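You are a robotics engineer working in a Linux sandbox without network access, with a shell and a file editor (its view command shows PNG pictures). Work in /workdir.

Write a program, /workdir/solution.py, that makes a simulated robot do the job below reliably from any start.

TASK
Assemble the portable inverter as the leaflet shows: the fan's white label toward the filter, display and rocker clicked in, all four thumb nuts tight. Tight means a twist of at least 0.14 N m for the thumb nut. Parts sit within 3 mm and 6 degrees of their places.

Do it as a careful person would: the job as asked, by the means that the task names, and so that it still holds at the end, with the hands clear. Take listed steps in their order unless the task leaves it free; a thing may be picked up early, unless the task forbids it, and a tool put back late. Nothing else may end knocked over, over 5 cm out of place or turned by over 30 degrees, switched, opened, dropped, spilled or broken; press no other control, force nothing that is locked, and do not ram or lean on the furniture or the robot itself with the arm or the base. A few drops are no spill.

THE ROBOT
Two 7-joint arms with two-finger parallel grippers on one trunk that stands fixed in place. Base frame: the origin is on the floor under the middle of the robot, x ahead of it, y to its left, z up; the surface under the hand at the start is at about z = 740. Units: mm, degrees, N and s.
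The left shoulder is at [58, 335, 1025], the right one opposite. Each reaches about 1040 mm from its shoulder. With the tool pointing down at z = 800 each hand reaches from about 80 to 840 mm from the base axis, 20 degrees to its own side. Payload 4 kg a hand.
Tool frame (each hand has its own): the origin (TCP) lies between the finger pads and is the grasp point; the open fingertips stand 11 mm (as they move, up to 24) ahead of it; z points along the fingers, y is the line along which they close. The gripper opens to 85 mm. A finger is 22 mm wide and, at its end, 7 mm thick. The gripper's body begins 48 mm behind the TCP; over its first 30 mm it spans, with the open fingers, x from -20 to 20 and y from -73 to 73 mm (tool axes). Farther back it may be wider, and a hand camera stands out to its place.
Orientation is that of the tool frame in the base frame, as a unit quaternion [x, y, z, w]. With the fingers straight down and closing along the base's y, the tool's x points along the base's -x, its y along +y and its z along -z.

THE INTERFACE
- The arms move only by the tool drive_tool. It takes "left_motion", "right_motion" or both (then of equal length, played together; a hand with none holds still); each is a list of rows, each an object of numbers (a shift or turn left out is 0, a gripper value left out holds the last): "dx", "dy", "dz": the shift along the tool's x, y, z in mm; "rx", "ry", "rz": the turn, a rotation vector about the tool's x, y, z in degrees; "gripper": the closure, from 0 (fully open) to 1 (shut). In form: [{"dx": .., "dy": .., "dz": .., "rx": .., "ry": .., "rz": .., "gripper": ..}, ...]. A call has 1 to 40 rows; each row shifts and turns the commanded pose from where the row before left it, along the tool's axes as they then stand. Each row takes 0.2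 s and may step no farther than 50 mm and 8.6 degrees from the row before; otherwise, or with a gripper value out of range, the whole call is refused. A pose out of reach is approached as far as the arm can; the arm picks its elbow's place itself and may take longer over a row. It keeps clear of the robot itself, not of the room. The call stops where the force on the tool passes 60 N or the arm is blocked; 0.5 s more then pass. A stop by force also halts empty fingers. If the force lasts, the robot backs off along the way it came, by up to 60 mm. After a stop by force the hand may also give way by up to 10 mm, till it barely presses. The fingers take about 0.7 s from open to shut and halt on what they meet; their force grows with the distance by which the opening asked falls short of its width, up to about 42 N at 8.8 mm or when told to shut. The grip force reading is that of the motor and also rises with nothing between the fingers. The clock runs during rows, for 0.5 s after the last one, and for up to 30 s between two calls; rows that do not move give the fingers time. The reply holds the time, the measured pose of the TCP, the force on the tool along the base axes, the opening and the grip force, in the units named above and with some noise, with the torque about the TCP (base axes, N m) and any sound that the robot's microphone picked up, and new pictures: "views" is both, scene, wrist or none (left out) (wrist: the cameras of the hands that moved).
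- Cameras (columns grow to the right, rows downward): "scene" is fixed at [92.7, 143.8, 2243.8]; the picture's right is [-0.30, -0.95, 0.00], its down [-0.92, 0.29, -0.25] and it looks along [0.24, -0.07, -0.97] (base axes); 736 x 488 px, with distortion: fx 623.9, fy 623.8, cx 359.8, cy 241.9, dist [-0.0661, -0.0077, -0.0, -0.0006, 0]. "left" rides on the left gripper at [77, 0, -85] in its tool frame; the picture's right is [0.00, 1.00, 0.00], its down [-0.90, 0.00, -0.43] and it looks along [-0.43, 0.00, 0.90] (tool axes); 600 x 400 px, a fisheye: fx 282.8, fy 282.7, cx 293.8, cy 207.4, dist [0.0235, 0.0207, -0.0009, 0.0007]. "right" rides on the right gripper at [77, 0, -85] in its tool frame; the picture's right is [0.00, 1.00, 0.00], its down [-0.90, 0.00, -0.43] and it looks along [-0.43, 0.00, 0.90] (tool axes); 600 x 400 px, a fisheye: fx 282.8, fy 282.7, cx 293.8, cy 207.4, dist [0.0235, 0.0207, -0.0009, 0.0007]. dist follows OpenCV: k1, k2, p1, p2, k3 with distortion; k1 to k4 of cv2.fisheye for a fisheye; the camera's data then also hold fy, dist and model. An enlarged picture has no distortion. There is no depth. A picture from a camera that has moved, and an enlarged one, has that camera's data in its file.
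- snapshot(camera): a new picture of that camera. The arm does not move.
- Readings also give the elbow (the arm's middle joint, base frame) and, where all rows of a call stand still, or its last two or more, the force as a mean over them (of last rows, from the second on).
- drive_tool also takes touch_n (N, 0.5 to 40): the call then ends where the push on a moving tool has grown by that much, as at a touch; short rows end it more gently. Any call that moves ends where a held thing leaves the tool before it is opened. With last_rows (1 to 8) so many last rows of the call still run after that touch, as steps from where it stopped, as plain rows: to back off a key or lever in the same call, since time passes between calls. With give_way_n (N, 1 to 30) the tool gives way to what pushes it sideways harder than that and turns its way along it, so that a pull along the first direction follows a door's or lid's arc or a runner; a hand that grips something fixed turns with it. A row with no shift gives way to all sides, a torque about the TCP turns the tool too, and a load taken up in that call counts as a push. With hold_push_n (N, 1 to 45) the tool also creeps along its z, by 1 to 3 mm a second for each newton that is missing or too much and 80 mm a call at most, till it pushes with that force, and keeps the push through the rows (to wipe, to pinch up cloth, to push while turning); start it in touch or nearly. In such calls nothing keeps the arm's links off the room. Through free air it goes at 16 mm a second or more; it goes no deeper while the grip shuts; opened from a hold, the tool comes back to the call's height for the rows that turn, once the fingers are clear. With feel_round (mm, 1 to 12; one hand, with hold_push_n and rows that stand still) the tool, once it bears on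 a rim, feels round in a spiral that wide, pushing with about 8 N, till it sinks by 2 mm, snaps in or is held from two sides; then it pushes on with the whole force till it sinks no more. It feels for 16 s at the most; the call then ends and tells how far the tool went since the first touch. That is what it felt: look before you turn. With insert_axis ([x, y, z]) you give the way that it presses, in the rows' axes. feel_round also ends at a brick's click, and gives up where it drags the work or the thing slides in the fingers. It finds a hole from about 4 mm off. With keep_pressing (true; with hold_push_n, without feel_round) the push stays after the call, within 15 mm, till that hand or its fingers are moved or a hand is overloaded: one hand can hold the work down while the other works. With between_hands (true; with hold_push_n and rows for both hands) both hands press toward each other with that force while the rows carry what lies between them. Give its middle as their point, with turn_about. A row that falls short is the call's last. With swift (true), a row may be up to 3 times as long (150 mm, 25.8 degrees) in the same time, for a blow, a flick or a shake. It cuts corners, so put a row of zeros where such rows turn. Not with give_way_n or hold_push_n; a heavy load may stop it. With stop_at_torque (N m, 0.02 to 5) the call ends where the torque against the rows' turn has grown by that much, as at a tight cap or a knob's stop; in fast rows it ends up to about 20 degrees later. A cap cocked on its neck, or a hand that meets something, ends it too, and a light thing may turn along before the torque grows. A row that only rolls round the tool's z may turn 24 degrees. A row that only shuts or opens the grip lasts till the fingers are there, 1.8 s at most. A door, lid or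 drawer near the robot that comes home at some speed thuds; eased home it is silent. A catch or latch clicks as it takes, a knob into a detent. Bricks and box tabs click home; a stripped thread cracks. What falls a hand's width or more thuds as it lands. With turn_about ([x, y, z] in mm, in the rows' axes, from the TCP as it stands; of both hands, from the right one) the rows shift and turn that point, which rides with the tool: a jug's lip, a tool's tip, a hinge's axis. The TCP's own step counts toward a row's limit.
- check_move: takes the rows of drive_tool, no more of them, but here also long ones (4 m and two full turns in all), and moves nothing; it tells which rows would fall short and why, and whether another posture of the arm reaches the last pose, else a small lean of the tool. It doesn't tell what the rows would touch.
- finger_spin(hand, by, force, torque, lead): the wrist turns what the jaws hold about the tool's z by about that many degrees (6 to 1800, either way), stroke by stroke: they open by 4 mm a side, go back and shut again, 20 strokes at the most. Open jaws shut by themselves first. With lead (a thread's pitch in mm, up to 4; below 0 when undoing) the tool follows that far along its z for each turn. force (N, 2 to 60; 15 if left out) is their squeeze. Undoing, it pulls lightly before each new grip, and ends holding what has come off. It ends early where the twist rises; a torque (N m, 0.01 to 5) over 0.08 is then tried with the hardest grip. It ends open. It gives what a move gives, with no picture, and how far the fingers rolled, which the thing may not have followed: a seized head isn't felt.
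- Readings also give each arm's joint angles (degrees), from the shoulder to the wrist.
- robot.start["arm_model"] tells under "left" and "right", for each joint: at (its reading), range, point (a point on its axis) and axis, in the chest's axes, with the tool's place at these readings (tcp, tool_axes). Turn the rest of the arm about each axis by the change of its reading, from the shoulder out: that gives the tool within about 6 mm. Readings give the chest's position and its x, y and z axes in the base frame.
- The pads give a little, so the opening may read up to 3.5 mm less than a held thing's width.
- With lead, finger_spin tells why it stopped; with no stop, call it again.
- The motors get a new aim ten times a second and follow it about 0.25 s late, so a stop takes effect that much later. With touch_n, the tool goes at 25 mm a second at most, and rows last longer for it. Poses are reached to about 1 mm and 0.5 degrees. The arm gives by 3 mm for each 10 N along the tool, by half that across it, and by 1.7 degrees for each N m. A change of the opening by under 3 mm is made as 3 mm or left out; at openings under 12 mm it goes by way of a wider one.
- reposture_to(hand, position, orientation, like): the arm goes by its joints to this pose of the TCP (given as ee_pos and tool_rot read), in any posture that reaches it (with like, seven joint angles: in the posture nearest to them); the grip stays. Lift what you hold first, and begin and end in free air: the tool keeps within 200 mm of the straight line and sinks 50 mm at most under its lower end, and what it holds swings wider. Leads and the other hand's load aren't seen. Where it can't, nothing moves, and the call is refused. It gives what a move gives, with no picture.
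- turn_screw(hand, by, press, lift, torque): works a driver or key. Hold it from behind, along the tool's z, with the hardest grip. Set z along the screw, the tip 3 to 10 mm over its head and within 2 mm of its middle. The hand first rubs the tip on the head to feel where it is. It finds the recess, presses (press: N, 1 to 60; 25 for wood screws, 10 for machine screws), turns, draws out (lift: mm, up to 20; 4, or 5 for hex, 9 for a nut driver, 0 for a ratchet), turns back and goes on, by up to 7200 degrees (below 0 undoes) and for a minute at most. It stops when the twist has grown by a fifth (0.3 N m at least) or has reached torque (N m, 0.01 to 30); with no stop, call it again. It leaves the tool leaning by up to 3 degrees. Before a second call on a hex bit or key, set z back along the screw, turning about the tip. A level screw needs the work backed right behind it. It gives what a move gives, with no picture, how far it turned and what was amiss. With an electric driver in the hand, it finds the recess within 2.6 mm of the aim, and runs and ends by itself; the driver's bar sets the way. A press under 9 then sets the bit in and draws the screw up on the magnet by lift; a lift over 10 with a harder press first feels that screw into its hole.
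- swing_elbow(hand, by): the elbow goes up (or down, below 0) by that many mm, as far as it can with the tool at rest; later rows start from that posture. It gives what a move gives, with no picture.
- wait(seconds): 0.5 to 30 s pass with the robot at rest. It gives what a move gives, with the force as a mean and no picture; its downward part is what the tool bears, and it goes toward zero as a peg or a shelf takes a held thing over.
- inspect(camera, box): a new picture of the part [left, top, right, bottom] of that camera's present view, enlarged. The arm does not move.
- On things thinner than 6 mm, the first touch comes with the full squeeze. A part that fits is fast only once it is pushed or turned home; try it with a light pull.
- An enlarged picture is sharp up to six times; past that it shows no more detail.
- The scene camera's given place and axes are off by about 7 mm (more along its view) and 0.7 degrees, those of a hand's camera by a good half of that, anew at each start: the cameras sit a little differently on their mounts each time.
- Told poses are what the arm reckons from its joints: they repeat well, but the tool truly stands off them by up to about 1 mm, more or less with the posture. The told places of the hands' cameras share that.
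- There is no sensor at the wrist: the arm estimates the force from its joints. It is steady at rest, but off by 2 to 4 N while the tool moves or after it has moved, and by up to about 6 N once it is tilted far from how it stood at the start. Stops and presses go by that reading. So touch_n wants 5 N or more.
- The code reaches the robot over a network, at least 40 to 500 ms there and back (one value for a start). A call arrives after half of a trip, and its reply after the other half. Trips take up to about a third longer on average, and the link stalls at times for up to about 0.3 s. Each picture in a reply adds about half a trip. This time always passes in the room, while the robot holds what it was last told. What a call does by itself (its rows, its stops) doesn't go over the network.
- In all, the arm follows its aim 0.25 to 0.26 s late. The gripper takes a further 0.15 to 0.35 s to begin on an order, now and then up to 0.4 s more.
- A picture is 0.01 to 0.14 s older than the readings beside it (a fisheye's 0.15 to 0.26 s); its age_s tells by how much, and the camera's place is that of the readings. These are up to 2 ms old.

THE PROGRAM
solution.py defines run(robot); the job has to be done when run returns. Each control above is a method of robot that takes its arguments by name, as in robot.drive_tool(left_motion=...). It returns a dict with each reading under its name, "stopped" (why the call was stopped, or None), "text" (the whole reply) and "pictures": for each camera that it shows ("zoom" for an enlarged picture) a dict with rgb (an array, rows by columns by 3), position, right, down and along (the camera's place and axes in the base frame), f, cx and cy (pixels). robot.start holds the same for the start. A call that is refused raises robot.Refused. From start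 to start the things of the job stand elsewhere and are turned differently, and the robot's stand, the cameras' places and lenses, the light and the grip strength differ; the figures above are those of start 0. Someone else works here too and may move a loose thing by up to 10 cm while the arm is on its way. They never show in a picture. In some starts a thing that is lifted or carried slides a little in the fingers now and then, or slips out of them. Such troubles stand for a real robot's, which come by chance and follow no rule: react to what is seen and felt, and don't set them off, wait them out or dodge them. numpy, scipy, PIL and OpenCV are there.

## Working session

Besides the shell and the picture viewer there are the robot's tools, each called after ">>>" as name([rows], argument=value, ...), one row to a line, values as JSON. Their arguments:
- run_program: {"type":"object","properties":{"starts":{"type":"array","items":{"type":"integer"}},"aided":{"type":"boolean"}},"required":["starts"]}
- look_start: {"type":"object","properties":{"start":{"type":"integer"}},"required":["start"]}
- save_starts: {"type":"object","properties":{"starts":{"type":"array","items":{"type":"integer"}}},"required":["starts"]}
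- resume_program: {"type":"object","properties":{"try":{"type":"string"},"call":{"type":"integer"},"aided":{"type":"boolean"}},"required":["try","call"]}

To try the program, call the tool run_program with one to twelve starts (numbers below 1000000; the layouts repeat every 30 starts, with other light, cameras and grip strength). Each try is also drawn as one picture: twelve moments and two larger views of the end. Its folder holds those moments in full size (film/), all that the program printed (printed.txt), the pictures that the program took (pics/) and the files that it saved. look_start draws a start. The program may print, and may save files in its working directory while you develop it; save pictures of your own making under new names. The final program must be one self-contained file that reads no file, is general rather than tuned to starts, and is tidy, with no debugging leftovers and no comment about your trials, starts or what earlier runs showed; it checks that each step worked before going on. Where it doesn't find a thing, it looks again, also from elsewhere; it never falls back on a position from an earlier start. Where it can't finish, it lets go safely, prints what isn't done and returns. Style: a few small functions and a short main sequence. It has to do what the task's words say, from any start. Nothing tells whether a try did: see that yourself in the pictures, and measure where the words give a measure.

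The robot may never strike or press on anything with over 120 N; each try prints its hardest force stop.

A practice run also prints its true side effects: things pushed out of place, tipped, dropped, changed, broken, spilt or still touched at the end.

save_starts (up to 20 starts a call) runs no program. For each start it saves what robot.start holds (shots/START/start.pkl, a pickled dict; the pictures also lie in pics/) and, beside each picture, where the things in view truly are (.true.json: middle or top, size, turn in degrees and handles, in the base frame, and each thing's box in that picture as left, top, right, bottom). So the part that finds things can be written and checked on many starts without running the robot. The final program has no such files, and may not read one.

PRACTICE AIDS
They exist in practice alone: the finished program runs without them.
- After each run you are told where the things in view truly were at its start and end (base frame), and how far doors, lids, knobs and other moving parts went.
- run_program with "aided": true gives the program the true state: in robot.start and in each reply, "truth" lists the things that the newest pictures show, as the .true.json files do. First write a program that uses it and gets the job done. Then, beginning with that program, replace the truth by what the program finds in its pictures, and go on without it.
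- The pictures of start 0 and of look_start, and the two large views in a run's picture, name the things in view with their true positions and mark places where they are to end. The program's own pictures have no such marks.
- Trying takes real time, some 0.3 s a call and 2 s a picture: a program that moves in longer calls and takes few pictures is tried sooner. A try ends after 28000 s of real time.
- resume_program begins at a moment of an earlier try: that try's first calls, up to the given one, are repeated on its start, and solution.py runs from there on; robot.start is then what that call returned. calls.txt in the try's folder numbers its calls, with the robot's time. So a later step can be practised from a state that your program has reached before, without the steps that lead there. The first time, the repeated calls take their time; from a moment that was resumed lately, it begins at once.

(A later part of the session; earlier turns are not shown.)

```bash
cd /workdir && cat src/e_arm.py src/f_bench.py
```

```text
# ---------------------------------------------------------------- the arms

UPPER_ARM, FOREARM, WRIST_TO_TCP = 421.0, 314.5, 309.5
DOWN = turn(y=180)
GIVE = 0.3  # mm that an arm yields for each newton
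LOST = "left the tool"
WIDE_BOX = [124, 0, 464, 340]
PAD_BOXES = [[115, 225, 255, 365], [335, 225, 475, 365]]


def rows_between(start, end, step):
    distance, angle = apart(start, end)
    count = max(1, math.ceil(distance / step), math.ceil(angle / min(6, step)))
    spin = rotation_of(inverse(start) @ end) / count
    shifts = [(end - start)[:3, 3] @ (start @ turn(*spin * i))[:3, :3] / count for i in range(count)]
    return [dict(zip(("dx", "dy", "dz", "rx", "ry", "rz"), map(float, (*part, *spin)))) for part in shifts]


class Arm:
    def __init__(self, robot, side, sign):
        self.robot, self.side = robot, side
        self.sign, self.signs = sign, np.array([-sign, 1, sign, 1, sign, 1, sign])
        self.shoulder = np.array([60.0, 330 * sign, 1025])
        self.load = self.grip = self.hold = None  # the thing in the hand, and its pose there
        self.snapped = False
        self.read(robot.start)
        self.aim = self.parking = self.pose
        self.lens = robot.start["pictures"][side]
        self.mount = inverse(self.pose) @ camera_pose(self.lens)
        self.mount_error, self.table_tint = np.eye(4), None

    def read(self, reply):
        self.pose = shift(*reply[f"{self.side}_ee_pos"])
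        self.pose[:3, :3] = Rotation.from_quat(reply[f"{self.side}_tool_rot"]).as_matrix()
        self.opening = min(85.0, max(0.0, reply[f"{self.side}_opening"]))
        self.joints = np.array(reply[f"{self.side}_joint angles"])
        if self.load:
            self.load.pose = self.pose @ self.hold

    def call(self, control, **arguments):
        reply = getattr(self.robot, control)(**arguments)
        self.read(reply)
        self.snapped |= any(sound in str(reply.get("heard")) for sound in ("snap", "click"))
        if reply["stopped"] or control in ("reposture_to", "finger_spin"):
            self.aim = self.pose
        if self.load and (LOST in (reply["stopped"] or "") or self.opening < 0.5):
            thing, self.load.pose, self.load = self.load, None, None
            raise Trouble(f"the {thing.name} slipped from the fingers")
        return reply

    def posture(self, pose):
        """Joint angles for a pose with the elbow straight over the arm's line, or None."""
        reach = apply(pose, (0, 0, -WRIST_TO_TCP)) - self.shoulder
        length = math.hypot(*reach)
        if not 300 < length < 729 or reach[0] < 130:
            return None
        swing = heading(reach)
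        lift = arccos(reach[2] / length) - arccos((UPPER_ARM ** 2 + length ** 2 - FOREARM ** 2) / (2 * UPPER_ARM * length))
        elbow = arccos((length ** 2 - UPPER_ARM ** 2 - FOREARM ** 2) / (2 * UPPER_ARM * FOREARM))
        hand = turn(y=-lift - elbow) @ turn(z=-swing) @ pose
        for way in SIDES:
            twist, bend = heading(way * hand[:, 2]), way * arccos(hand[2, 2])
            roll = -heading(way * hand[2])
            if abs(twist) < 135 and abs(bend) < 112 and abs(roll) < 168:
                return self.signs * (swing, lift, 0, elbow, twist, bend, roll)
        return None

    def pose_at(self, joints):
        pose = shift(*self.shoulder)
        lengths = 0, 0, UPPER_ARM, FOREARM, 0, 0, WRIST_TO_TCP
        for axis, angle, length in zip("zyzyzyz", self.signs * joints, lengths):
            pose = pose @ turn(**{axis: angle}) @ shift(z=length)
        return pose @ turn(z=180)

    def strain(self, pose):
        """A cost that grows near the joints' limits."""
        joints = self.posture(pose)
        if joints is None:
            return math.inf
        _, _, _, elbow, twist, bend, roll = np.abs(joints)
        return sum(max(0, excess) for excess in (35 - elbow, (twist - 70) / 3, 25 - bend, bend - 100, (roll - 140) / 2)) / 6

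    def bodies(self, pose=None):
        """The hand and its load as (pose, shape) pairs."""
        pose = self.pose if pose is None else pose
        return [(pose, hand_shape(round(self.opening)))] + ([(pose @ self.hold, self.load.shape)] if self.load else [])

    def drive(self, rows, **options):
        return self.call("drive_tool", **{f"{self.side}_motion": rows}, **options)

    def feel_to(self, pose, step=3.0, touch=8.0):
        """Goes straight to a pose; tells why it stopped short, if it did."""
        rows = rows_between(self.aim, pose, step)
        for first in range(0, len(rows), 40):
            stopped = self.drive(rows[first:first + 40], **({"touch_n": touch} if touch else {}))["stopped"]
            if stopped:
                return stopped
        self.aim = pose
        return None

    def move_to(self, pose, step=25.0):
        """Goes straight to a pose in free air, making up for what a push before took from the way."""
        for _ in range(3):
            stopped = self.feel_to(pose, step, touch=None)
            if stopped and LOST not in stopped:
                raise Trouble(f"the {self.side} arm was {stopped}")
            if apart(self.pose, pose)[0] < 3:
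                return
            self.aim = self.pose
        raise Trouble(f"the {self.side} arm falls short")

    def push_down(self, force, **options):
        reply = self.drive([{}] * 8, hold_push_n=force, insert_axis=(-self.aim[2, :3]).tolist(), **options)
        self.aim = self.pose if reply["stopped"] else shift(z=-GIVE * force) @ self.pose

    def swing_to(self, pose, halvings=2):
        """Goes to a pose by the joints, in two halves where the robot finds no way."""
        joints, orientation = self.posture(pose), Rotation.from_matrix(pose[:3, :3]).as_quat()
        if joints is None:
            raise Trouble(f"the {self.side} arm falls short")
        try:
            stopped = self.call("reposture_to", hand=self.side, position=pose[:3, 3].tolist(),
                                orientation=orientation.tolist(), like=joints.tolist())["stopped"]
        except self.robot.Refused:
            if not halvings:
                raise
            self.swing_to(self.pose_at((self.joints + joints) / 2 * (1, 1, 0, 1, 1, 1, 1)), halvings - 1)
            self.swing_to(pose, halvings - 1)
            return
        if stopped:
            raise Trouble(f"the {self.side} arm was stopped: {stopped}")
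        self.aim = pose

    def open_to(self, opening):
        if abs(min(opening, 85) - self.opening) > 1.5:
            self.drive([{"gripper": float(np.clip(1 - opening / 85, 0, 1))}])

    def inspect(self, box, with_fingers=False):
        self.call("wait", seconds=0.5)
        picture = self.robot.inspect(camera=self.side, box=box)["pictures"]["zoom"]
        view = View(picture, camera_pose(picture) @ self.mount_error, self.table_tint)
        if not with_fingers:
            view.block(self.pose, finger_shape(round(self.opening)))
        return view

    def view(self, point, radius):
        """An enlarged picture of what lies round a point."""
        local = apply(inverse(self.pose @ self.mount @ self.mount_error), point)
        angle = math.atan2(math.hypot(*local[:2]), local[2])
        centre = (self.lens["cx"], self.lens["cy"]) + self.lens["f"] * angle * unit(local[:2])
        half = int(np.clip(self.lens["f"] * math.atan(radius / math.hypot(*local)), 45, 170))
        column, row = np.clip(centre, half, np.subtract((600, 400), half)).astype(int).tolist()
        return self.inspect([column - half, row - half, column + half, row + half])

    def camera_at(self, place, yaw, slant):
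        """The pose that puts the camera at a place, looking that far off straight down."""
        pitch = arccos(self.mount[2, 2]) - slant
        return shift(*place) @ turn(z=yaw) @ DOWN @ turn(y=pitch) @ shift(*-self.mount[:3, 3])


# ---------------------------------------------------------------- the bench

CRUISE_Z = TABLE_Z + 140  # hands and loads travel above this
SEEN = 0.3  # least support of a thing that is there
SURVEY_PLACES = {"right": [(400, -330), (520, -240), (400, -60)], "left": [(400, 430), (520, 260), (400, 110)]}
STAND_SLOTS = {"filter": [shift(z=7)], "outlet": [shift(55.1 * a, 0, 7) for a in SIDES]}
STAND_SLOTS["louvre"] = STAND_SLOTS["outlet"]


@dataclass(eq=False)
class Thing:
    name: str
    shape: Shape
    pose: np.ndarray = None

    @property
    def centre(self):
        return apply(self.pose, self.shape.middle)


class Bench:
    """The arms, and what is known of the things on the table and of the room round it."""

    def __init__(self, robot):
        self.arms = [Arm(robot, "right", -1), Arm(robot, "left", 1)]
        shapes = [("chassis", chassis_shape()), ("cover", cover_shape()), ("board", board_shape()),
                  ("stand", stand_shape()), ("outlet", outlet_shape()), ("filter", filter_shape()),
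                  *[("rail", rail_shape())] * 2, ("fan", fan_shape()),
                  ("display", module_shape(22.85, 20, (18.07, 11.06), 19.2, "mint")), ("louvre", louvre_shape()),
                  ("rocker", module_shape(12.25, 9.3, (7.6, 11.95), 21.7, "red")), *[("nut", nut_shape())] * 4]
        self.things = [Thing(name, shape) for name, shape in shapes]
        self.chassis = self.things[0]
        self.table, self.room = Shape(), []
        self.table.solid((0, 1300), span(900), (0, TABLE_Z))
        self.open_table, self.wall_y = np.zeros(GRID.shape[:2], bool), None

    def named(self, name):
        return [thing for thing in self.things if thing.name == name]

    def other(self, arm):
        return self.arms[arm is self.arms[0]]

    def holder(self, thing):
        return next((arm for arm in self.arms if arm.load is thing), None)

    def pairs(self, *without):
        return [(thing.pose, thing.shape) for thing in self.things if thing.pose is not None and thing not in without]

    def build_in(self, thing, place):
        """Makes a part one with the chassis; the cover's lines take over from those it hides."""
        self.things.remove(thing)
        self.chassis.shape = self.chassis.shape.joined(thing.shape, place)
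        if thing.name == "cover":
            self.chassis.shape.marks = thing.shape.marks + np.pad(place[:3, 3], (0, 7))

    # ---- moving about

    def raised(self, arm, pose, inward=0.0):
        """The pose lifted to cruising height, and drawn toward the arm's home as far as asked or needed."""
        lowest = min(apply(body, shape.corners)[:, 2].min() for body, shape in arm.bodies(pose))
        pose = shift(z=max(0.0, CRUISE_Z - lowest)) @ pose
        homeward = np.subtract((430, 230 * arm.sign), pose[:2, 3])
        poses = (shift(*homeward * share) @ pose for share in np.arange(inward, 1.01, 0.03))
        return next((drawn for drawn in poses if arm.posture(drawn) is not None), pose)

    def rise(self, arm, inward=0.0):
        pose = self.raised(arm, arm.aim, inward)
        if apart(pose, arm.aim)[0] > 3:
            arm.move_to(pose)

    def swing_gap(self, arm, start, end):
        """The least clearance on the way between two poses."""
        first, last = arm.posture(start), arm.posture(end)
        if last is None:
            return -math.inf
        obstacles = self.pairs(arm.load) + self.room + self.other(arm).bodies()
        return min(gap(*body, obstacles, 20) for joints in np.linspace(arm.joints if first is None else first, last, 16)
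                   for body in arm.bodies(arm.pose_at(joints)))

    def travel(self, arm, pose):
        """Takes the hand to cruising height over a pose, by the most direct way that is clear."""
        ways = []
        for inwards in sorted(itertools.product((0, 0.25, 0.6, 1), repeat=2), key=sum):
            start, end = self.raised(arm, arm.aim, inwards[0]), self.raised(arm, pose, inwards[1])
            ways.append((self.swing_gap(arm, start, end), inwards[0], end))
            if ways[-1][0] > 15:
                break
        clearance, inward, end = max(ways, key=lambda way: way[0])
        if clearance < 0:
            raise Trouble(f"the {arm.side} arm has no clear way")
        self.rise(arm)
        self.rise(arm, inward)
        if max(apart(end, arm.aim)) > 1:
            arm.swing_to(end)
        if apart(end, self.raised(arm, pose))[0] > 3:
            arm.move_to(self.raised(arm, pose))

    def park(self, arm):
        if apart(arm.aim, arm.parking)[0] > 3:
            self.travel(arm, arm.parking)
            arm.open_to(85)

    def choose_parking(self, arm):
        """A place at the arm's own side, from where its camera watches the chassis."""
        x, y, z = self.chassis.centre
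        place = max(x - 230, 330), max(y + 390 * arm.sign, self.wall_y + 140), z + 330
        sight = self.chassis.centre - place
        arm.parking = arm.camera_at(place, heading(sight), arccos(-unit(sight)[2]))

    def overlook(self, arm, point, yaws=range(0, 360, 20)):
        """Takes the hand to where its camera looks down on a point."""
        def effort(pose):
            joints = arm.posture(pose)
            if joints is None or gap(pose, hand_shape(85), self.room) < 10:
                return math.inf
            return np.abs(joints - arm.joints).max() + 2 * arccos(-pose[2, 2])

        poses = [arm.camera_at(point + (turn(z=yaw) @ turn(y=-slant))[:3, 2] * 300, yaw, slant)
                 for yaw in yaws for slant in (25, 40)]
        self.travel(arm, min(poses, key=effort))

    # ---- looking

    def sweep_poses(self, arm, offset):
        askew = math.copysign(26, arm.joints[6] * arm.sign)  # the wrist can't point the camera at the shoulder
        places = np.add(SURVEY_PLACES[arm.side], (offset[0], offset[1] * arm.sign))
        return [arm.camera_at((*place, 1190), heading(place - arm.shoulder[:2]) + askew, 20) for place in places]

    def sweep(self, arm, offset):
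        """Wide views of the arm's half of the table."""
        views = []
        for pose in self.sweep_poses(arm, offset):
            self.travel(arm, pose)
            views.append(arm.inspect(WIDE_BOX))
            if arm.load:
                views[-1].block(*arm.bodies()[1])
        if arm.table_tint is None:
            arm.table_tint = table_tint(views)
        for view in views:
            view.table_tint = arm.table_tint
        return views

    def calibrate(self, arm, views):
        """Finds the camera's true place on the hand, and corrects the views for it."""
        if self.chassis.pose is None:
            self.search(self.chassis, Survey(views), 0.15)
        if self.chassis.pose is None:
            raise Trouble("the chassis is not in sight")
        close, before = [], arm.mount_error
        for turned in (0, 70):
            yaw = heading(-arm.pose[:, 0])
            self.overlook(arm, self.chassis.centre, [yaw + a * (turned + more) for a in SIDES for more in (0, 20, 40, 60)])
            close.append(arm.view(self.chassis.centre, 160))
        pads = [arm.inspect(box, with_fingers=True) for box in PAD_BOXES]
        guess, self.chassis.pose = self.chassis.pose, None
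        error = mount_error(pads, arm.pose, close, self.chassis.shape, guess)
        arm.mount_error, self.chassis.pose = before @ error, guess
        for view in views:
            view.pose = view.pose @ error

    def spans(self, thing, pose, mm):
        """How far to look for a thing; one that stands upright stays so."""
        degrees = min(15, 40 * mm / thing.shape.radius)
        return flat(mm, degrees) if pose[2, 2] > 0.9999 else free(mm, 2 * degrees)

    def check(self, thing, views, pose, mm):
        return recognise(views, thing.shape, pose, self.spans(thing, pose, mm), self.pairs(thing))

    def search(self, thing, survey, least=SEEN):
        """Looks for a thing in the stand, then lying in each of its ways on the table."""
        taken = footprint(self.pairs(thing))
        barred = (GRID[..., 0] > ndimage.grey_closing(self.far_edge(survey), 70)) & (thing.shape.radius < 90)
        stand, best = self.named("stand")[0], Fit(None, least)
        slots = [stand.pose @ slot for slot in STAND_SLOTS.get(thing.name, []) if stand.pose is not None]
        for guesses in [slots, *(survey.guesses(thing.shape, rest, taken, barred) for rest in thing.shape.rests)]:
            fits = [self.check(thing, survey.views, guess, 2 if guesses is slots else 8) for guess in guesses]
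            best = max([best, *fits], key=lambda found: found.support)
            if best.support > 0.5:
                break
        thing.pose = best.pose

    def far_edge(self, survey):
        """For each y of the grid, the x where the open table ends."""
        lying = self.pairs(*(arm.load for arm in self.arms))
        self.open_table |= ndimage.binary_opening(survey.bare > 0.5, iterations=3) | footprint(lying, 12)
        return np.where(self.open_table, GRID[..., 0], 0).max(0) * (self.open_table.sum(0) > 30)

    def map_room(self, survey):
        """Takes all beyond the open table for something tall, and its right edge for a wall."""
        edge, ys, beyond = self.far_edge(survey), GRID[0, :, 1], Shape()
        self.wall_y = ys[np.flatnonzero(edge)[0]]
        beyond.solid((0, 1300), (-900, self.wall_y + 5), (0, 2000))
        for i in range(0, len(ys), 10):
            beyond.solid((edge[i:i + 10].min(), 1300), (ys[i], ys[i] + 10 * CELL), (0, TABLE_Z + 270))
        self.room = [(np.eye(4), beyond)]

    def survey(self):
        """Finds all things anew; for those that are missing it looks again from elsewhere."""
        views = []
        for arm in self.arms:
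            arm.parking = self.sweep_poses(arm, (0, 0))[0]
            self.park(arm)
        for offset in ((0, 0), (20, -40), (-60, -25)):
            for arm in self.arms:
                swept = self.sweep(arm, offset)
                if not arm.mount_error[:3, 3].any():
                    self.calibrate(arm, swept)
                self.park(arm)
                views += swept
            survey = Survey(views)
            for thing in self.things:
                if thing.pose is not None and not self.holder(thing):
                    found = self.check(thing, views, thing.pose, 12)
                    thing.pose = found.pose if found.support > 0.45 else None
            for thing in self.things:
                if thing.pose is None:
                    self.search(thing, survey)
            self.map_room(survey)
            if all(thing.pose is not None for thing in self.things):
                break
        if self.chassis.pose is None:
            raise Trouble("the chassis is not in sight")
        for arm in self.arms:
            self.choose_parking(arm)

    def refit(self, thing, views, spans, hands=()):
        """Measures a thing that should be about where it was."""
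        others = self.pairs(thing) + [arm.bodies()[0] for arm in hands]
        found = fit(views, thing.shape, thing.pose, spans, others)
        if found.support * likeness(views, thing.shape, found.pose, others) ** 0.5 < SEEN:
            raise Trouble(f"the {thing.name} is not where it should be")
        thing.pose = found.pose
```

```bash
cd /workdir && cat src/g_plan.py src/h_steps.py
```

```text
# ---------------------------------------------------------------- choosing grips

PLAY = 9  # the fingers come and go this much wider than the thing
APPROACH = 28


@dataclass(eq=False)
class Grip:
    pose: np.ndarray  # of the tool, in the thing's frame
    width: float
    cost: float


@dataclass
class Hold:
    """A grip by an arm on a thing at a pose."""
    arm: Arm
    grip: Grip
    pose: np.ndarray
    lean: np.ndarray
    cost: float


@functools.cache
def grips_of(shape):
    """All grips on the shape's pinches, from every side where the hand clears the shape."""
    grips = []
    for pinch, angle, side in itertools.product(shape.pinches, range(0, 360, 15), SIDES):
        closing = side * np.eye(3)[pinch.axis]
        along = turn(*closing * angle)[:3, (pinch.axis + 1) % 3]
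        slant = math.radians(45 - abs(angle % 90 - 45))
        depth = (pinch.depth - 11 * math.sin(slant)) / math.cos(slant)
        pose = shift(*(pinch.point + along * (depth - tip_z(pinch.width))))
        pose[:3, :3] = np.stack([np.cross(closing, along), closing, along], 1)
        if gap(pose, open_hand(pinch.width), [(np.eye(4), shape)]) > 0.5:
            for same in (symmetry @ pose for symmetry in shape.symmetries):
                if not any(np.abs(same - grip.pose).max() < 0.01 for grip in grips):
                    grips.append(Grip(same, pinch.width, pinch.cost))
    return grips


def grip_in(arm):
    """The grip that a hand now has on its load."""
    return Grip(inverse(arm.hold), arm.grip.width, 0.0)


def open_hand(width):
    return hand_shape(min(85, round(width + PLAY)))


def crowding(bench, arm, tool, width, thing):
    """A cost for the neighbours of an open hand; inf where it doesn't fit."""
    hand, other = open_hand(width), bench.other(arm)
    if gap(tool, hand, [(np.eye(4), bench.table)]) < 0.3 or gap(tool, hand, [(other.parking, hand_shape(85))]) < 15:
        return math.inf
    obstacles = bench.pairs(thing) + bench.room
    clearance = gap(tool, hand, obstacles, 8)
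    if clearance < 0.3 or gap(tool @ shift(z=-APPROACH), hand, obstacles, 1) < 0.3:
        return math.inf
    return (8 - clearance) / 2


def holds_at(bench, thing, poses, among=None, headroom=50, most_tilt=62, leans=(0,)):
    """For each arm and grip, the cheapest hold on the thing at any of these poses."""
    holds = {}
    for arm, grip in itertools.product(bench.arms, grips_of(thing.shape)) if among is None else among:
        options = []
        for pose, lean in itertools.product(poses, leans):
            tilt = arccos(-pose[2, :3] @ grip.pose[:3, 2])
            if tilt <= most_tilt:
                leaning = shift(z=18) @ turn(x=lean) @ shift(z=-18)
                tool = pose @ grip.pose @ leaning
                strain = max(arm.strain(tool), arm.strain(shift(z=headroom) @ tool))
                options.append(Hold(arm, grip, pose, leaning, grip.cost / 2 + strain + (tilt / 15) ** 1.5 + abs(lean)))
        for hold in sorted((hold for hold in options if hold.cost < math.inf), key=lambda hold: hold.cost):
            hold.cost += crowding(bench, arm, hold.pose @ grip.pose @ hold.lean, grip.width, thing)
            if hold.cost < math.inf:
                holds[arm, grip] = hold
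                break
    return holds


def best_carry(takes, gives):
    """The cheapest (cost, take, give) with one arm and grip, or None."""
    def carry(take, give):
        first, last = (take.arm.posture(hold.pose @ hold.grip.pose @ hold.lean) for hold in (take, give))
        travel = np.abs(last - first).max() / 120 + np.abs(first - take.arm.joints).max() / 300
        return take.cost + give.cost + travel, take, give

    return min((carry(takes[key], gives[key]) for key in takes if key in gives), key=lambda way: way[0], default=None)


def cheapest(holds, count):
    """The best few holds of each arm."""
    ranked = sorted(holds, key=lambda key: holds[key].cost)
    return {key: holds[key] for side in ("right", "left") for key in [key for key in ranked if key[0].side == side][:count]}


def free_spots(bench, thing, rest):
    """Poses for the thing on the open table, the roomy ones between the arms first."""
    open_table = bench.open_table & ~footprint(bench.pairs(thing))
    room = ndimage.distance_transform_edt(open_table) * CELL
    merit = 4 * np.minimum(room, 70) - np.linalg.norm(GRID - (430, 0), axis=2)
    for _ in range(8):
        place = GRID[np.unravel_index(merit.argmax(), merit.shape)]
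        merit[np.linalg.norm(GRID - place, axis=2) < 60] = -np.inf
        poses = [thing.shape.lying(rest, *place, yaw) for yaw in range(0, 360 // len(thing.shape.symmetries), 30)]
        yield [pose for pose in poses if open_table[footprint([(pose, thing.shape)], 15)].all()]


def best_relay(bench, thing, takes, gives):
    """A carry to a spot on the table from where another carry reaches the goal, or None."""
    takes, gives = cheapest(takes, 16), cheapest(gives, 8)
    for poses in free_spots(bench, thing, thing.shape.rests[0]):
        relays = []
        for pose in poses:
            second = best_carry(holds_at(bench, thing, [pose], gives), gives)
            first = second and best_carry(takes, holds_at(bench, thing, [pose], takes))
            if first:
                relays.append((first[0] + second[0], *first[1:]))
        if relays:
            return min(relays, key=lambda way: way[0])
    return None


def meeting_pose(bench, thing, take, give):
    """The (cost, pose) of the thing in the air at which both arms reach their grips best."""
    def cost(pose):
        tools = [(hold.arm, pose @ hold.grip.pose) for hold in (take, give)]
        wrists_apart = sum(arm.sign * apply(tool, (0, 0, -WRIST_TO_TCP))[1] for arm, tool in tools)
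        if wrists_apart < 260:
            return math.inf
        return sum(arm.strain(tool) + arm.strain(tool @ shift(z=-90)) + 3 * (1 + tool[2, 2]) ** 2 for arm, tool in tools)

    turns = Rotation.random(500, 0).as_rotvec(degrees=True)
    poses = [shift(x, 0, 1010) @ turn(*spin) @ shift(*-thing.shape.middle) for x in (430, 520) for spin in turns]
    return min(((cost(pose), pose) for pose in poses), key=lambda meeting: meeting[0])


def best_handover(bench, thing, takes, gives):
    """The cheapest (take, give, meeting pose) with two different arms, or None."""
    def clearance(take, give):
        return gap(take.grip.pose, open_hand(take.grip.width), [(give.grip.pose, open_hand(give.grip.width))], 12)

    pairs = [(take.cost + give.cost - clearance(take, give) / 3, take, give) for take in takes.values()
             for give in cheapest(gives, 8).values() if take.arm is not give.arm and clearance(take, give) > 4]
    for _, take, give in sorted(pairs, key=lambda pair: pair[0])[:12]:
        cost, pose = meeting_pose(bench, thing, take, give)
        if cost < 12:
            return take, give, pose
    return None


# ---------------------------------------------------------------- handling things

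def close_on(arm, thing, grip):
    arm.open_to(grip.width - 10)
    if not max(1, grip.width - 4) < arm.opening < grip.width + 2:
        raise Trouble(f"the fingers did not close on the {thing.name}")
    arm.load, arm.grip, arm.hold = thing, grip, inverse(grip.pose)


def let_go(arm):
    """Opens a little and backs off."""
    arm.load = None
    arm.open_to(arm.opening + PLAY)
    arm.move_to(arm.pose @ shift(z=-APPROACH), 10)


def reach_for(bench, thing, hold, spans):
    """Closes in on a thing that the hand is facing, looking at it on the way, and grips it."""
    arm, tool = hold.arm, hold.grip.pose @ hold.lean
    bench.refit(thing, [arm.view(thing.centre, thing.shape.radius + 25)], spans(8))
    arm.open_to(hold.grip.width + PLAY)
    arm.move_to(thing.pose @ tool @ shift(z=-APPROACH), 18)
    bench.refit(thing, [arm.view(thing.centre, thing.shape.radius + 12)], spans(3))
    arm.move_to(thing.pose @ tool @ shift(z=3 - APPROACH))
    arm.feel_to(thing.pose @ tool, 4)
    if apart(arm.pose, thing.pose @ tool)[0] > 1.5:
        raise Trouble(f"something is in the way of the {thing.name}")
    close_on(arm, thing, hold.grip)


def pick_up(bench, thing, take):
    arm = take.arm
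    bench.park(bench.other(arm))
    bench.travel(arm, thing.pose @ take.grip.pose @ take.lean @ shift(z=-APPROACH))
    reach_for(bench, thing, take, lambda mm: bench.spans(thing, thing.pose, mm))
    arm.move_to(shift(z=35) @ arm.aim, 7)


def measure_load(bench, arm, views, mm):
    """Finds how the thing sits in the fingers now."""
    thing, before = arm.load, arm.load.pose
    bench.refit(thing, views, free(mm, 2.5 * mm))
    if thing.shape.radius < 32 and apart(before, thing.pose)[1] < 5:  # too slight a tilt to tell on a small thing
        thing.pose = before
        bench.refit(thing, views, free(mm, 0))
    arm.hold = inverse(arm.pose) @ thing.pose


def put_down(bench, arm, pose):
    thing = arm.load
    bench.travel(arm, pose @ inverse(arm.hold))
    measure_load(bench, arm, [arm.view(thing.centre, thing.shape.radius + 15)], 5)
    arm.move_to(shift(z=25) @ pose @ inverse(arm.hold), 15)
    arm.feel_to(shift(z=-0.5) @ pose @ inverse(arm.hold))
    if thing.pose[2, 3] > pose[2, 3] + 3:
        raise Trouble(f"something lies where the {thing.name} was to go")
    let_go(arm)
    thing.pose = pose


def hand_over(bench, giver, give, meeting):
    thing, taker = giver.load, give.arm
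    bench.travel(giver, meeting @ inverse(giver.hold))
    measure_load(bench, giver, [giver.view(thing.centre, thing.shape.radius + 15)], 5)
    bench.travel(taker, thing.pose @ give.grip.pose @ shift(z=-90))
    reach_for(bench, thing, give, lambda mm: (mm, mm, mm, 0, 0, 0))
    let_go(giver)
    giver.move_to(giver.aim @ shift(z=-60))
    bench.park(giver)


def set_aside(bench, arm):
    """Puts the load on a free spot of the table, lying in any way that the hand allows."""
    thing, grip = arm.load, grip_in(arm)
    for rest in thing.shape.rests[:2]:
        for poses in free_spots(bench, thing, rest):
            for hold in holds_at(bench, thing, poses, [(arm, grip)], most_tilt=80).values():
                put_down(bench, arm, hold.pose)
                return
    raise Trouble(f"there is no place to put the {thing.name} down")


def regrip(bench, thing, takes, gives):
    """Brings the thing nearer to a hold that suits: by way of the table, or from hand to hand."""
    if carry := best_relay(bench, thing, takes, gives):
        pick_up(bench, thing, carry[1])
        put_down(bench, carry[2].arm, carry[2].pose)
        return
    spots = (holds_at(bench, thing, poses) for poses in free_spots(bench, thing, thing.shape.rests[0]))
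    for holds in itertools.chain([gives], spots):
        if handover := best_handover(bench, thing, takes, holds):
            take, give, meeting = handover
            pick_up(bench, thing, take)
            hand_over(bench, take.arm, give, meeting)
            return
    raise Trouble(f"the {thing.name} can't be taken the right way round")


def fetch(bench, thing, goals, **limits):
    """Gets the thing into a hand that can bring it to one of the goals; returns that hold."""
    for _ in range(5):
        if arm := bench.holder(thing):
            for give in holds_at(bench, thing, goals, [(arm, grip_in(arm))], **limits).values():
                return give
            set_aside(bench, arm)
        if thing.pose is None:
            raise Trouble(f"the {thing.name} is not in sight")
        gives = holds_at(bench, thing, goals, **limits)
        takes = holds_at(bench, thing, [thing.pose]) or holds_at(bench, thing, [thing.pose], leans=(5, -5, 10, -10))
        if not takes or not gives:
            raise Trouble(f"no hand gets at the {thing.name} and its place")
        if carry := best_carry(takes, gives):
            pick_up(bench, thing, carry[1])
            return carry[2]
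        regrip(bench, thing, takes, gives)
    raise Trouble(f"the {thing.name} can't be taken the right way round")
```

```bash
cd /workdir && cat src/i_job.py; cat dev/hook.py dev/t_plan.py dev/lib.py dev/resume.py dev/lg.sh dev/ed.py dev/ov.py
```

```text
# ---------------------------------------------------------------- the job

@dataclass
class Seat:
    name: str
    pose: np.ndarray  # in the chassis
    entry: float  # how far above its seat the part first meets something
    short: float = 0.0  # how far above its seat the part is let go
    clicks: bool = False


COVER_TOP = 84.0
CLEAR_Z = 107.0  # parts pass over the studs at this height in the chassis
TWIST = 0.25  # N m, well over the 0.14 that count as tight
SEATS = [Seat("rail", shift(-8.03, 39.15, FLOOR_Z), 14),
         Seat("rail", shift(-8.03, -39.15, FLOOR_Z) @ turn(z=180), 14),
         Seat("fan", shift(96.33, 0, FLOOR_Z), 14),
         Seat("filter", shift(112.4, 0, FLOOR_Z), 14, short=8.5),
         Seat("board", shift(-8.03, 0, 13.5), 11),
         Seat("outlet", shift(-STUD_X, 0, FLOOR_Z), 77),
         Seat("louvre", shift(STUD_X, 0, FLOOR_Z), 77),
         Seat("cover", shift(0, 0, COVER_TOP - 77.44), 77),
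         Seat("display", shift(-80.25, 0, COVER_TOP - 11.1), 12, clicks=True),
         Seat("rocker", shift(80.2, 0, COVER_TOP - 11.1), 12, clicks=True),
         *(Seat("nut", shift(a * STUD_X, b * STUD_Y, COVER_TOP), 9, short=4.5)
           for a, b in ((1, 1), (-1, -1), (1, -1), (-1, 1)))]


def side_view(bench, arm, point, radius):
    """The parked hand's view, matched to where the working hand sees the chassis; [] if unclear."""
    view, chassis = bench.other(arm).view(point, radius), bench.chassis
    view.block(*arm.bodies()[0])
    found = fit([view], chassis.shape, chassis.pose, flat(6, 1), bench.pairs(chassis))
    view.pose = chassis.pose @ inverse(found.pose) @ view.pose
    return [view] if found.support > 0.4 else []


def find_place(bench, arm, seat, place):
    """Carries the part over the chassis and measures where its place is."""
    chassis = bench.chassis
    aside = -170 * np.sign(chassis.pose[0, 1]) * (seat.name == "cover")  # the cover would hide the chassis
    bench.travel(arm, chassis.pose @ shift(y=aside) @ place @ inverse(arm.hold))
    bench.refit(chassis, [arm.view(chassis.centre, 150)], flat(10, 4))
    if seat.name == "nut":  # the cover has some play round the studs
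        view = arm.view(apply(chassis.pose @ place, (0, 0, 4)), 20)
        stud = fit([view], stud_shape(), chassis.pose @ place, flat(2, 0), bench.pairs(chassis))
        if stud.support > 0.45:
            return inverse(chassis.pose) @ stud.pose
    return place


def check_label(bench, arm, views):
    """Makes sure which face of the held fan has the white label."""
    fan = arm.load
    this_way, turned = (likeness(views, fan.shape, fan.pose @ way, bench.pairs(fan)) for way in HALF_TURN)
    if turned > this_way + 0.1:
        arm.hold = arm.hold @ HALF_TURN[1]
        raise Trouble("the fan's label is on its other face")


def line_up(bench, arm, seat, place):
    """Brings the held part to just over its place in the chassis, by sight."""
    thing, chassis = arm.load, bench.chassis
    for low in (False, True, True, True):
        view = arm.view(thing.centre, thing.shape.radius + 30)
        in_sight = visible_marks(view, chassis.shape, chassis.pose, bench.pairs(chassis)).sum()
        if low and in_sight > 60 and seat.name not in ("cover", "nut"):
            bench.refit(chassis, [view], flat(1.5, 0))
        views = [view, *side_view(bench, arm, (thing.centre + chassis.centre) / 2, 130)]
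        measure_load(bench, arm, views, 5)
        if seat.name == "fan" and not low:
            check_label(bench, arm, views)
        over = shift(z=seat.entry + 4) @ chassis.pose @ place
        off = np.abs(apply(over, thing.shape.corners) - apply(thing.pose, thing.shape.corners)).max()
        if not low:
            arm.move_to(shift(z=CLEAR_Z - place[2, 3]) @ chassis.pose @ place @ inverse(arm.hold), 12)
        arm.feel_to(over @ inverse(arm.hold), 5)
        if off < 1:
            return


def lower(bench, arm, seat, place):
    """Lowers the held part into its place, feeling round where it catches; tells whether it went in."""
    goal = shift(z=seat.short) @ bench.chassis.pose @ place @ inverse(arm.hold)
    entered = max(0.0, seat.entry - seat.short - 6)
    for height, step in ((entered, 1.5), (min(entered, 10), 4), (-1, 1.5)):
        if arm.feel_to(shift(z=height) @ goal, step, touch=10):
            break
    if arm.pose[2, 3] > goal[2, 3] + 2.2:
        arm.push_down(20, feel_round=3)
    if arm.pose[2, 3] > goal[2, 3] + max(2.2, entered / 2 * seat.clicks):
        return False
    if seat.clicks:
        arm.push_down(45)
    return True


def press(bench, arm, thing, seat, place):
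    """Presses a part home from above, with the fingertips on its rim."""
    above = shift(z=APPROACH) @ bench.chassis.pose @ place
    holds = holds_at(bench, thing, [above], [(arm, grip) for grip in grips_of(thing.shape)], headroom=0, most_tilt=16)
    if not holds:
        raise Trouble(f"no hand gets onto the {thing.name}")
    grip = min(holds.values(), key=lambda hold: 5 * hold.cost + apart(above @ hold.grip.pose, arm.pose)[1] / 40).grip
    opening, tool = max(0, round(grip.width - 6.5)), above @ grip.pose
    if apart(tool, arm.pose)[1] > 25:
        bench.travel(arm, tool)
    arm.move_to(tool, 10)
    arm.open_to(opening)
    clearance = gap(tool, finger_shape(opening), [(thing.pose, thing.shape)])
    arm.move_to(shift(z=2 - clearance) @ tool, 3)
    for force in (10, 45 if seat.clicks else 30):
        arm.push_down(force)
    if seat.clicks and not arm.snapped:
        arm.feel_to(shift(z=-5) @ arm.aim, 1, touch=10)
    arm.move_to(tool, 6)


def screw_down(arm):
    """Spins the nut till the twist stops the hand twice running."""
    arm.load, stops = None, 0
    for _ in range(7):
        reply = arm.call("finger_spin", hand=arm.side, by=1800, lead=0.8, torque=TWIST)
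        stops = stops + 1 if "torque asked" in (reply["stopped"] or "") else 0
        if stops >= 2 and reply["fingers rolled"] < 20:
            return
    raise Trouble("the nut does not get tight")


def seat_error(bench, arm, thing, place):
    """Looks at a part that was let go; tells how far it is off its place sideways and upward."""
    arm.open_to(60)
    views = [arm.view(thing.centre, thing.shape.radius + 20), *side_view(bench, arm, thing.centre, 110)]
    bench.refit(thing, views, (3, 3, 10, 8, 8, 4))
    off = apply(thing.pose, thing.shape.corners) - apply(bench.chassis.pose @ place, thing.shape.corners)
    return np.linalg.norm(off.mean(0)[:2]), (off[:, 2].max() + off[:, 2].mean()) / 2


def settle(bench, arm, seat, place):
    """Lets go of the part and presses it while it stands proud; tells whether it sits as it should."""
    thing = arm.load
    if seat.name == "nut":
        screw_down(arm)
    let_go(arm)
    for presses in range(3):
        aside, proud = seat_error(bench, arm, thing, place)
        if aside < 2.5 and proud < 1.8 and (arm.snapped or not seat.clicks):
            return True
        if aside > 3 or proud > seat.entry - 2 or seat.name == "nut" or presses == 2:
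            return False
        press(bench, arm, thing, seat, place)


def mount(bench, seat):
    chassis = bench.chassis
    thing = min(bench.named(seat.name), key=lambda it: -1 if bench.holder(it) else math.inf if it.pose is None
                else apart(it.pose, chassis.pose @ seat.pose)[0])
    for _ in range(3):
        goals = [shift(z=seat.short) @ chassis.pose @ seat.pose @ symmetry for symmetry in thing.shape.symmetries]
        give = fetch(bench, thing, goals, headroom=CLEAR_Z - seat.pose[2, 3], most_tilt=6 if seat.name == "nut" else 62)
        arm, give.arm.snapped = give.arm, False
        place = find_place(bench, arm, seat, inverse(chassis.pose) @ shift(z=-seat.short) @ give.pose)
        line_up(bench, arm, seat, place)
        if lower(bench, arm, seat, place) and settle(bench, arm, seat, place):
            bench.build_in(thing, seat.pose)
            return
    raise Trouble(f"the {seat.name} does not sit in its place")


def stand_clear(bench):
    """Takes the hands up and away from whatever they were at; a load stays in its hand."""
    for arm in sorted(bench.arms, key=lambda arm: bool(arm.load)):
        with contextlib.suppress(Trouble, arm.robot.Refused):
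            if not arm.load and gap(*arm.bodies()[0], bench.pairs()) < 15:
                let_go(arm)
            bench.park(arm)


def persist(bench, step, tries=4):
    """Does a step; when it goes wrong, looks at everything anew and tries again."""
    for attempt in range(tries):
        try:
            if attempt or not bench.room:
                bench.survey()
            step()
            return True
        except (Trouble, bench.arms[0].robot.Refused) as trouble:
            print(f"Trouble: {trouble}")
            stand_clear(bench)
    return False


def run(robot):
    bench, seats = Bench(robot), list(SEATS)
    while seats and persist(bench, lambda: mount(bench, seats[0])):
        seats.pop(0)
    for arm in bench.arms:
        if arm.load:
            persist(bench, lambda: arm.load and set_aside(bench, arm), tries=2)
    stand_clear(bench)
    print("Not done: " + ", ".join(seat.name for seat in seats) if seats else "The inverter is assembled.")


# ======================= DEV HOOKS
import sys, os, time, pickle, traceback, re
np.set_printoptions(precision=2, suppress=True, linewidth=200)
def V6(T): return np.r_[T[:3,3], rotation_of(T)]
class Dev: n=0; t=0; bench=None; k=0; truth={}
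class Spy:
    def __init__(s, robot): s.r=robot; s.start=robot.start; s.Refused=robot.Refused
    def __getattr__(s, name):
        def call(**k):
            r=getattr(s.r,name)(**k); Dev.n+=1; Dev.t=r.get('time_s',Dev.t)
            h=k.get('hand') or ('left' if 'left_motion' in k else 'right' if 'right_motion' in k else None)
            extra=' | '.join(l for l in r['text'].split('\n') if l and not re.match(r'(time_s|left_|right_|chest|\w+ joints allow)',l))
            if h:
                rows=k.get(h+'_motion'); o={a:b for a,b in k.items() if not a.endswith('motion') and a not in('hand','position','orientation','like')}
                print(f"  #{Dev.n} t={Dev.t} {name[:6]} {h[0]} {len(rows) if rows else ''} {o or ''} p={r[h+'_ee_pos']} F={r[h+'_contact_force']} op={r[h+'_opening']}/{r[h+'_grasp_force']}", np.round(r[h+'_joint angles']).astype(int) if name[0]=='r' else '', 'STOP '+r['stopped'] if r['stopped'] else '', extra[:300])
            elif name=='wait' and 'sound' in r['text']: print('  wait',extra[:200])
            return r
        return call
def overlay(view,items,g=0.7,others=()):
    im=np.ascontiguousarray((255*(view.image[...,::-1]/255)**g).astype('u1'))
    for k,(pose,shape) in enumerate(items):
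        P,W=marks_from(view,shape,pose); s=visible_marks(view,shape,pose,others)
        a=view.project(P[s]); t=unit(view.project(P[s]+0.1*W[s])-a)
        for u,v in zip(a,t): cv2.line(im,tuple(((u-2.5*v)*16).astype(int)),tuple(((u+2.5*v)*16).astype(int)),[(0,0,255),(0,255,0),(255,0,255),(0,255,255)][k%4],1,cv2.LINE_AA,4)
    return np.ascontiguousarray(im[::-1,::-1])
def wrap(owner,name):
    def deco(f):
        if owner is None: old=globals()[name]; globals()[name]=lambda *a,**k:f(old,*a,**k)
        else: old=getattr(owner,name); setattr(owner,name,lambda *a,**k:f(old,*a,**k))
    return deco
@wrap(Arm,'inspect')
def _(old,arm,*a,**k):
    v=old(arm,*a,**k); v.n=Dev.n
    with open('views.pkl','ab') as f: pickle.dump(dict(n=Dev.n,side=arm.side,pose=v.pose,f=v.focal,c=v.centre,tint=v.table_tint,tool=arm.pose,opening=arm.opening,err=arm.mount_error,box=a[0]),f)
    return v
@wrap(None,'fit')
def _(old,views,shape,pose,spans,others=()):
    f=old(views,shape,pose,spans,others); who=sys._getframe(2).f_code.co_name
    if who not in('recognise','mount_error'):
        name=next((t.name for t in Dev.bench.things if t.shape is shape),'?'); m=shift(*shape.middle)
        print(f"  FIT {who} {name} v{[v.n for v in views]} s={f.support:.2f} c={likeness(views,shape,f.pose,others):.2f} n={[int(visible_marks(v,shape,f.pose,others).sum()) for v in views]} d={V6(inverse(pose@m)@f.pose@m)}")
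        for v in views: cv2.imwrite(f'ov/{v.n:03d}_{name}.jpg',overlay(v,[(f.pose,shape)],others=others))
        with open('fits.pkl','ab') as o: pickle.dump(dict(name=name,views=[(v.n,v.pose,np.packbits(v.open>0)) for v in views],pose=pose,spans=spans,found=f.pose,others=[(p,s.boxes) for p,s in others]),o)
    return f
@wrap(Bench,'check')
def _(old,b,thing,views,pose,*a):
    f=old(b,thing,views,pose,*a); print(f"   check {thing.name} {apply(f.pose,thing.shape.middle).round()} {f.support:.2f}"); return f
@wrap(None,'mount_error')
def _(old,*a):
    try: e=old(*a); print('MOUNT',V6(e)); return e
    finally: print('MOUNTINFO',getattr(mount_error,'info',None))
@wrap(Bench,'__init__')
def _(old,b,robot): old(b,robot); Dev.bench=b
@wrap(Bench,'map_room')
def _(old,b,survey):
    old(b,survey)
    print('SURVEY',Dev.n,'wall',b.wall_y,[(t.name,None if t.pose is None else t.centre.round().astype(int).tolist()) for t in b.things])
    for v in survey.views: cv2.imwrite(f'ov/{v.n:03d}_survey.jpg',overlay(v,b.pairs()))
def state(b):
    return dict(things=[(t.name,t.pose) for t in b.things],bare=b.open_table,wall=b.wall_y,room=b.room[0][1].boxes,arms=[dict(mount_error=a.mount_error,table_tint=a.table_tint,parking=a.parking,aim=a.aim,mount=a.mount,joints=a.joints,lens={k:a.lens[k] for k in('f','cx','cy')}) for a in b.arms])
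@wrap(None,'mount')
def _(old,b,seat):
    i=[s is seat for s in SEATS].index(True)
    print(f'== STEP {i} {seat.name} call={Dev.n} t={Dev.t} real={time.time()-Dev.t0:.0f} cpu={time.process_time():.0f}')
    pickle.dump(state(b),open(f'state_{Dev.n}.pkl','wb')); return old(b,seat)
@wrap(None,'pick_up')
def _(old,b,thing,take):
    T=thing.pose@take.grip.pose@take.lean
    print(f'TAKE {thing.name} {take.arm.side} w={take.grip.width} tilt={arccos(-T[2,2]):.0f} cost={take.cost:.1f}'); return old(b,thing,take)
@wrap(None,'seat_error')
def _(old,b,arm,thing,place):
    e=old(b,arm,thing,place); print(f'ERROR {thing.name} {e[0]:.2f} {e[1]:.2f}'); return e
@wrap(None,'lower')
def _(old,b,arm,seat,place):
    ok=old(b,arm,seat,place); print(f'HEIGHT {seat.name} {ok}',V6(inverse(b.chassis.pose@place)@arm.load.pose),'hold',V6(arm.grip.pose@arm.hold)); return ok
@wrap(None,'stand_clear')
def _(old,b):
    if sys.exc_info()[0]: print('WHERE',' > '.join(f.name for f in traceback.extract_tb(sys.exc_info()[2]) if f.name not in('_','<lambda>')))
    return old(b)
@wrap(None,'run')
def _(old,robot):
    out=sys.stdout; sys.stdout=open('log.txt','w',buffering=1); os.makedirs('ov',exist_ok=True); Dev.t0=time.time(); cv2.setNumThreads(1)
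    try: old(Spy(robot))
    except Exception: traceback.print_exc(file=sys.stdout); print(traceback.format_exc()[-60:],file=out)
    print(f'== END call={Dev.n} t={Dev.t} real={time.time()-Dev.t0:.0f} cpu={time.process_time():.0f}')
# offline kinematic run of the whole job from a run's first state: python dev/t_plan.py RUN...
exec(open('/workdir/dev/lib.py').read())
import traceback
class Fake:
    start=shot_start(0)
    class Refused(Exception): pass
    def __init__(s): s.t=0
    def bind(s,b): s.b=b; s.A={a.side:a for a in b.arms}; s.P={a.side:a.aim for a in b.arms}; s.O={h:85 for h in s.A}; s.J={a.side:a.joints for a in b.arms}; s.W={h:0 for h in s.A}
    def reply(s,**k):
        r=dict(stopped=None,text='',heard='snap')
        for h in s.A: r.update({h+'_ee_pos':s.P[h][:3,3],h+'_tool_rot':Rotation.from_matrix(s.P[h][:3,:3]).as_quat(),h+'_opening':s.O[h],h+'_joint angles':s.J[h]})
        return r|k
    def drive_tool(s,**k):
        h='left' if 'left_motion' in k else 'right'; a=s.A[h]; worst=9
        for r in k[h+'_motion']:
            s.t+=0.2
            if 'gripper' in r: s.O[h]=max(s.W[h],85*(1-r['gripper'])); s.W[h]=0; s.t+=1
            p=s.P[h]@shift(*[r.get(x,0) for x in('dx','dy','dz')])@turn(*[r.get(x,0) for x in('rx','ry','rz')])
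            j=a.posture(p)
            if j is None: print(f'   !! {h} unreachable row',p[:3,3],[f.name for f in traceback.extract_stack()[3:-3]])
            else: s.J[h]=j
            s.P[h]=p
            worst=min(worst,gap(p,hand_shape(round(s.O[h])),s.b.pairs(a.load,s.b.other(a).load,CUR[0])+s.b.room+s.b.other(a).bodies()[:1]))
        if worst<0: print(f'   !! {h} hand gap {worst:.1f}',[f.name for f in traceback.extract_stack()[3:-3]])
        s.t+=0.8; return s.reply()
    def reposture_to(s,hand,position,orientation,like):
        s.P[hand]=shift(*position); s.P[hand][:3,:3]=Rotation.from_quat(orientation).as_matrix(); s.t+=1+np.abs(np.array(like)-s.J[hand]).max()/20; s.J[hand]=np.array(like); return s.reply()
    def finger_spin(s,hand,**k): return s.reply(stopped='torque asked',**{'fingers rolled':2})
    def wait(s,seconds): s.t+=1.3; return s.reply()
CUR=[None]
Arm.inspect=lambda arm,*a,**k:arm.call('wait',seconds=0.5) and None
Bench.refit=lambda *a,**k:None
Bench.survey=lambda b:print('   survey')
side_view=lambda *a:[]; check_label=lambda *a:None; visible_marks=lambda *a:np.zeros(1); fit=lambda v,s,p,*a:Fit(p,1.0)
def seat_error(b,arm,thing,place):
    arm.open_to(60); h=thing.pose[2,3]-(b.chassis.pose@place)[2,3]
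    if thing.name=='nut' or getattr(thing,'looked',0): return 0,0
    thing.looked=1; return 0,max(h,3*(thing.name in('display','rocker')))
_c=close_on
def close_on(arm,thing,grip):
    arm.robot.W[arm.side]=grip.width; CUR[0]=thing; print(f' [{arm.side[0]} w{grip.width:.0f} t{arccos(-arm.pose[2,2]):.0f} e{arm.joints[3]:.0f}',end=''); _c(arm,thing,grip)
_l=let_go
def let_go(arm): print(f' > t{arccos(-arm.pose[2,2]):.0f} e{arm.joints[3]:.0f} j{arm.joints[6]:.0f}{" air" if arm.pose[2,3]>930 else ""}]',end=''); _l(arm)
_m=mount
def mount(b,seat):
    t=time.process_time(); print(' ',seat.name,end=''); _m(b,seat); t=time.process_time()-t; print(f' ({t:.0f}s)' if t>4 else '',end='')
_B=Bench
for r in sys.argv[1:]:
  for d in sorted(glob.glob('/workdir/runs/'+r)):
    r=os.path.basename(d)
    if not states(r): print(r,'no state'); continue
    R=Fake(); b=_B(R); restore(b,pickle.load(open(f'{d}/state_{states(r)[0]}.pkl','rb'))); R.bind(b); Bench=lambda robot:b
    for a in b.arms: b.choose_parking(a)
    print(r,'L%d'%(int(r.split('start')[1])%30),end=''); run(R)
import sys,glob,pickle,time,os,json
sys.path.insert(0,'/workdir/dev')
exec(compile(''.join(open(f).read() for f in sorted(glob.glob('/workdir/src/*.py'))),'/workdir/solution.py','exec'))
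from mont import mont
from reach import truth
np.set_printoptions(precision=2,suppress=True,linewidth=200)
def P6(x): return shift(*x[:3])@turn(*x[3:])
def V6(T): return np.r_[T[:3,3],rotation_of(T)]
def overlay(view,items,g=0.7,others=()):
    im=np.ascontiguousarray((255*(view.image[...,::-1]/255)**g).astype('u1'))
    for k,(pose,shape) in enumerate(items):
        P,W=marks_from(view,shape,pose); s=visible_marks(view,shape,pose,others)
        a=view.project(P[s]); t=unit(view.project(P[s]+0.1*W[s])-a)
        for u,v in zip(a,t): cv2.line(im,tuple(((u-2.5*v)*16).astype(int)),tuple(((u+2.5*v)*16).astype(int)),[(0,0,255),(0,255,0),(255,0,255),(0,255,255)][k%4],1,cv2.LINE_AA,4)
    return np.ascontiguousarray(im[::-1,::-1])
NAMES={'inverter chassis':'chassis','board rail':'rail','tested circuit board':'board','case fan':'fan','air filter':'filter','louvred end plate':'louvre','outlet end plate':'outlet','inverter cover':'cover','thumb nut':'nut','display module':'display','power rocker':'rocker','plate stand':'stand'}
from shots import start as shot_start
def unpickle(f):
    f=open(f,'rb'); out=[]
    while True:
        try: out.append(pickle.load(f))
        except EOFError: return out
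def rundir(r): return glob.glob(f'/workdir/runs/{r}')[0]
def load_views(r,want=None):
    d=rundir(r); M=unpickle(d+'/views.pkl'); F=sorted(glob.glob(d+'/pics/*zoom.png'),key=lambda f:int(os.path.basename(f).split('_')[0])); V={}
    tint={m['side']:m['tint'] for m in M if m['tint'] is not None}; err={m['side']:m['err'] for m in M}
    st=glob.glob(d+'/state_*.pkl')
    if st:
        for h,a in zip(('right','left'),pickle.load(open(st[0],'rb'))['arms']): tint[h]=a['table_tint']; err[h]=a['mount_error']
    for m,f in zip(M,F[-len(M):]):
        if want and not want(m): continue
        v=View(dict(rgb=cv2.imread(f)[...,::-1],f=m['f'],cx=m['c'][0],cy=m['c'][1]),m['pose']@inverse(m['err'])@err[m['side']],tint.get(m['side']))
        if m['box'] not in PAD_BOXES: v.block(m['tool'],finger_shape(round(m['opening'])))
        v.m=m; V[m['n']]=v
    return V
def states(r): return sorted(int(f.split('_')[-1][:-4]) for f in glob.glob(rundir(r)+'/state_*.pkl'))
class FakeRobot: start=shot_start(0)
def load_bench(r,n=None):
    S=pickle.load(open(f'{rundir(r)}/state_{n or states(r)[0]}.pkl','rb')); b=Bench(FakeRobot); restore(b,S); return b
exec(open('/workdir/dev/restore.py').read())
exec(open('/workdir/dev/meas.py').read())

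exec(open('/workdir/dev/restore.py').read())
def resumed(robot,path):
    S=pickle.load(open(path,'rb'))
    robot.start['pictures']={h:robot.r.snapshot(camera=h)['pictures'][h] for h in('left','right')}; Dev.n+=2
    b=Bench(robot); k=restore(b,S)
    for a in b.arms: a.read(robot.start)
    return b,k
def main(f):
    def run(robot):
        out=sys.stdout; sys.stdout=open('log.txt','w',buffering=1); os.makedirs('ov',exist_ok=True); Dev.t0=time.time(); cv2.setNumThreads(1)
        try: f(Spy(robot))
        except Exception: traceback.print_exc(file=sys.stdout); print(traceback.format_exc()[-250:],file=out)
        print(f'== END call={Dev.n} t={Dev.t} real={time.time()-Dev.t0:.0f} cpu={time.process_time():.0f}')
    globals()['run']=run
#!/bin/sh
# lg.sh RUN 'start pattern' ['end pattern'] : compact log; ALL=1 keeps plain moves
f=$(ls -d /workdir/runs/$1 | head -1)/log.txt
awk "/$2/,/${3:-NEVERMATCH}/" $f | grep -v '^   ' | grep -v '^  File' | grep -v 'FIT side_view' | { [ -n "$ALL" ] && cat || grep -v '^  #.* drive_ . [0-9]*  p=.*op=[0-9.]*/[0-9.]*   $'; } | sed -e "s/, 'insert_axis': \[[^]]*\]//" -e 's/; the commanded pose.*//' -e "s/{'touch_n': \([0-9.]*\)}/T\1/" -e 's/np.float64//g' -e 's/\(\.[0-9][0-9]\)[0-9]*/\1/g' -e 's/  */ /g' | cut -c1-${W:-220}
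def sub(f,*pairs):
    import glob
    f=f if '/' in f else glob.glob('/workdir/src/'+f+'*')[0]; s=open(f).read()
    for a,b in zip(pairs[::2],pairs[1::2]):
        assert a in s,(f,a); s=s.replace(a,b)
    open(f,'w').write(s)
def cut(f,a,b,new):
    import glob
    f=f if '/' in f else glob.glob('/workdir/src/'+f+'*')[0]; s=open(f).read()
    i=s.index(a); j=s.index(b,i+1) if b else len(s); open(f,'w').write(s[:i]+new+s[j:])
import sys,glob,cv2,os
sys.path.insert(0,'/workdir/dev')
from mont import mont
run=glob.glob(f'/workdir/runs/{sys.argv[1]}')[0]; ims=[]
for a in sys.argv[2:]:
    for f in sorted(glob.glob(f'{run}/ov/{a}*.jpg')) or sorted(glob.glob(f'{run}/pics/{a}*.png')) or sorted(glob.glob(f'{run}/{a}')):
        im=cv2.imread(f); cv2.putText(im,os.path.basename(f)[:-4],(5,25),0,0.9,(0,255,255),2); ims.append(im)
s=int(os.environ.get('S',420)); mont(ims,min(len(ims),4 if len(ims)!=6 else 3),size=(s,s*ims[0].shape[0]//ims[0].shape[1]))
```

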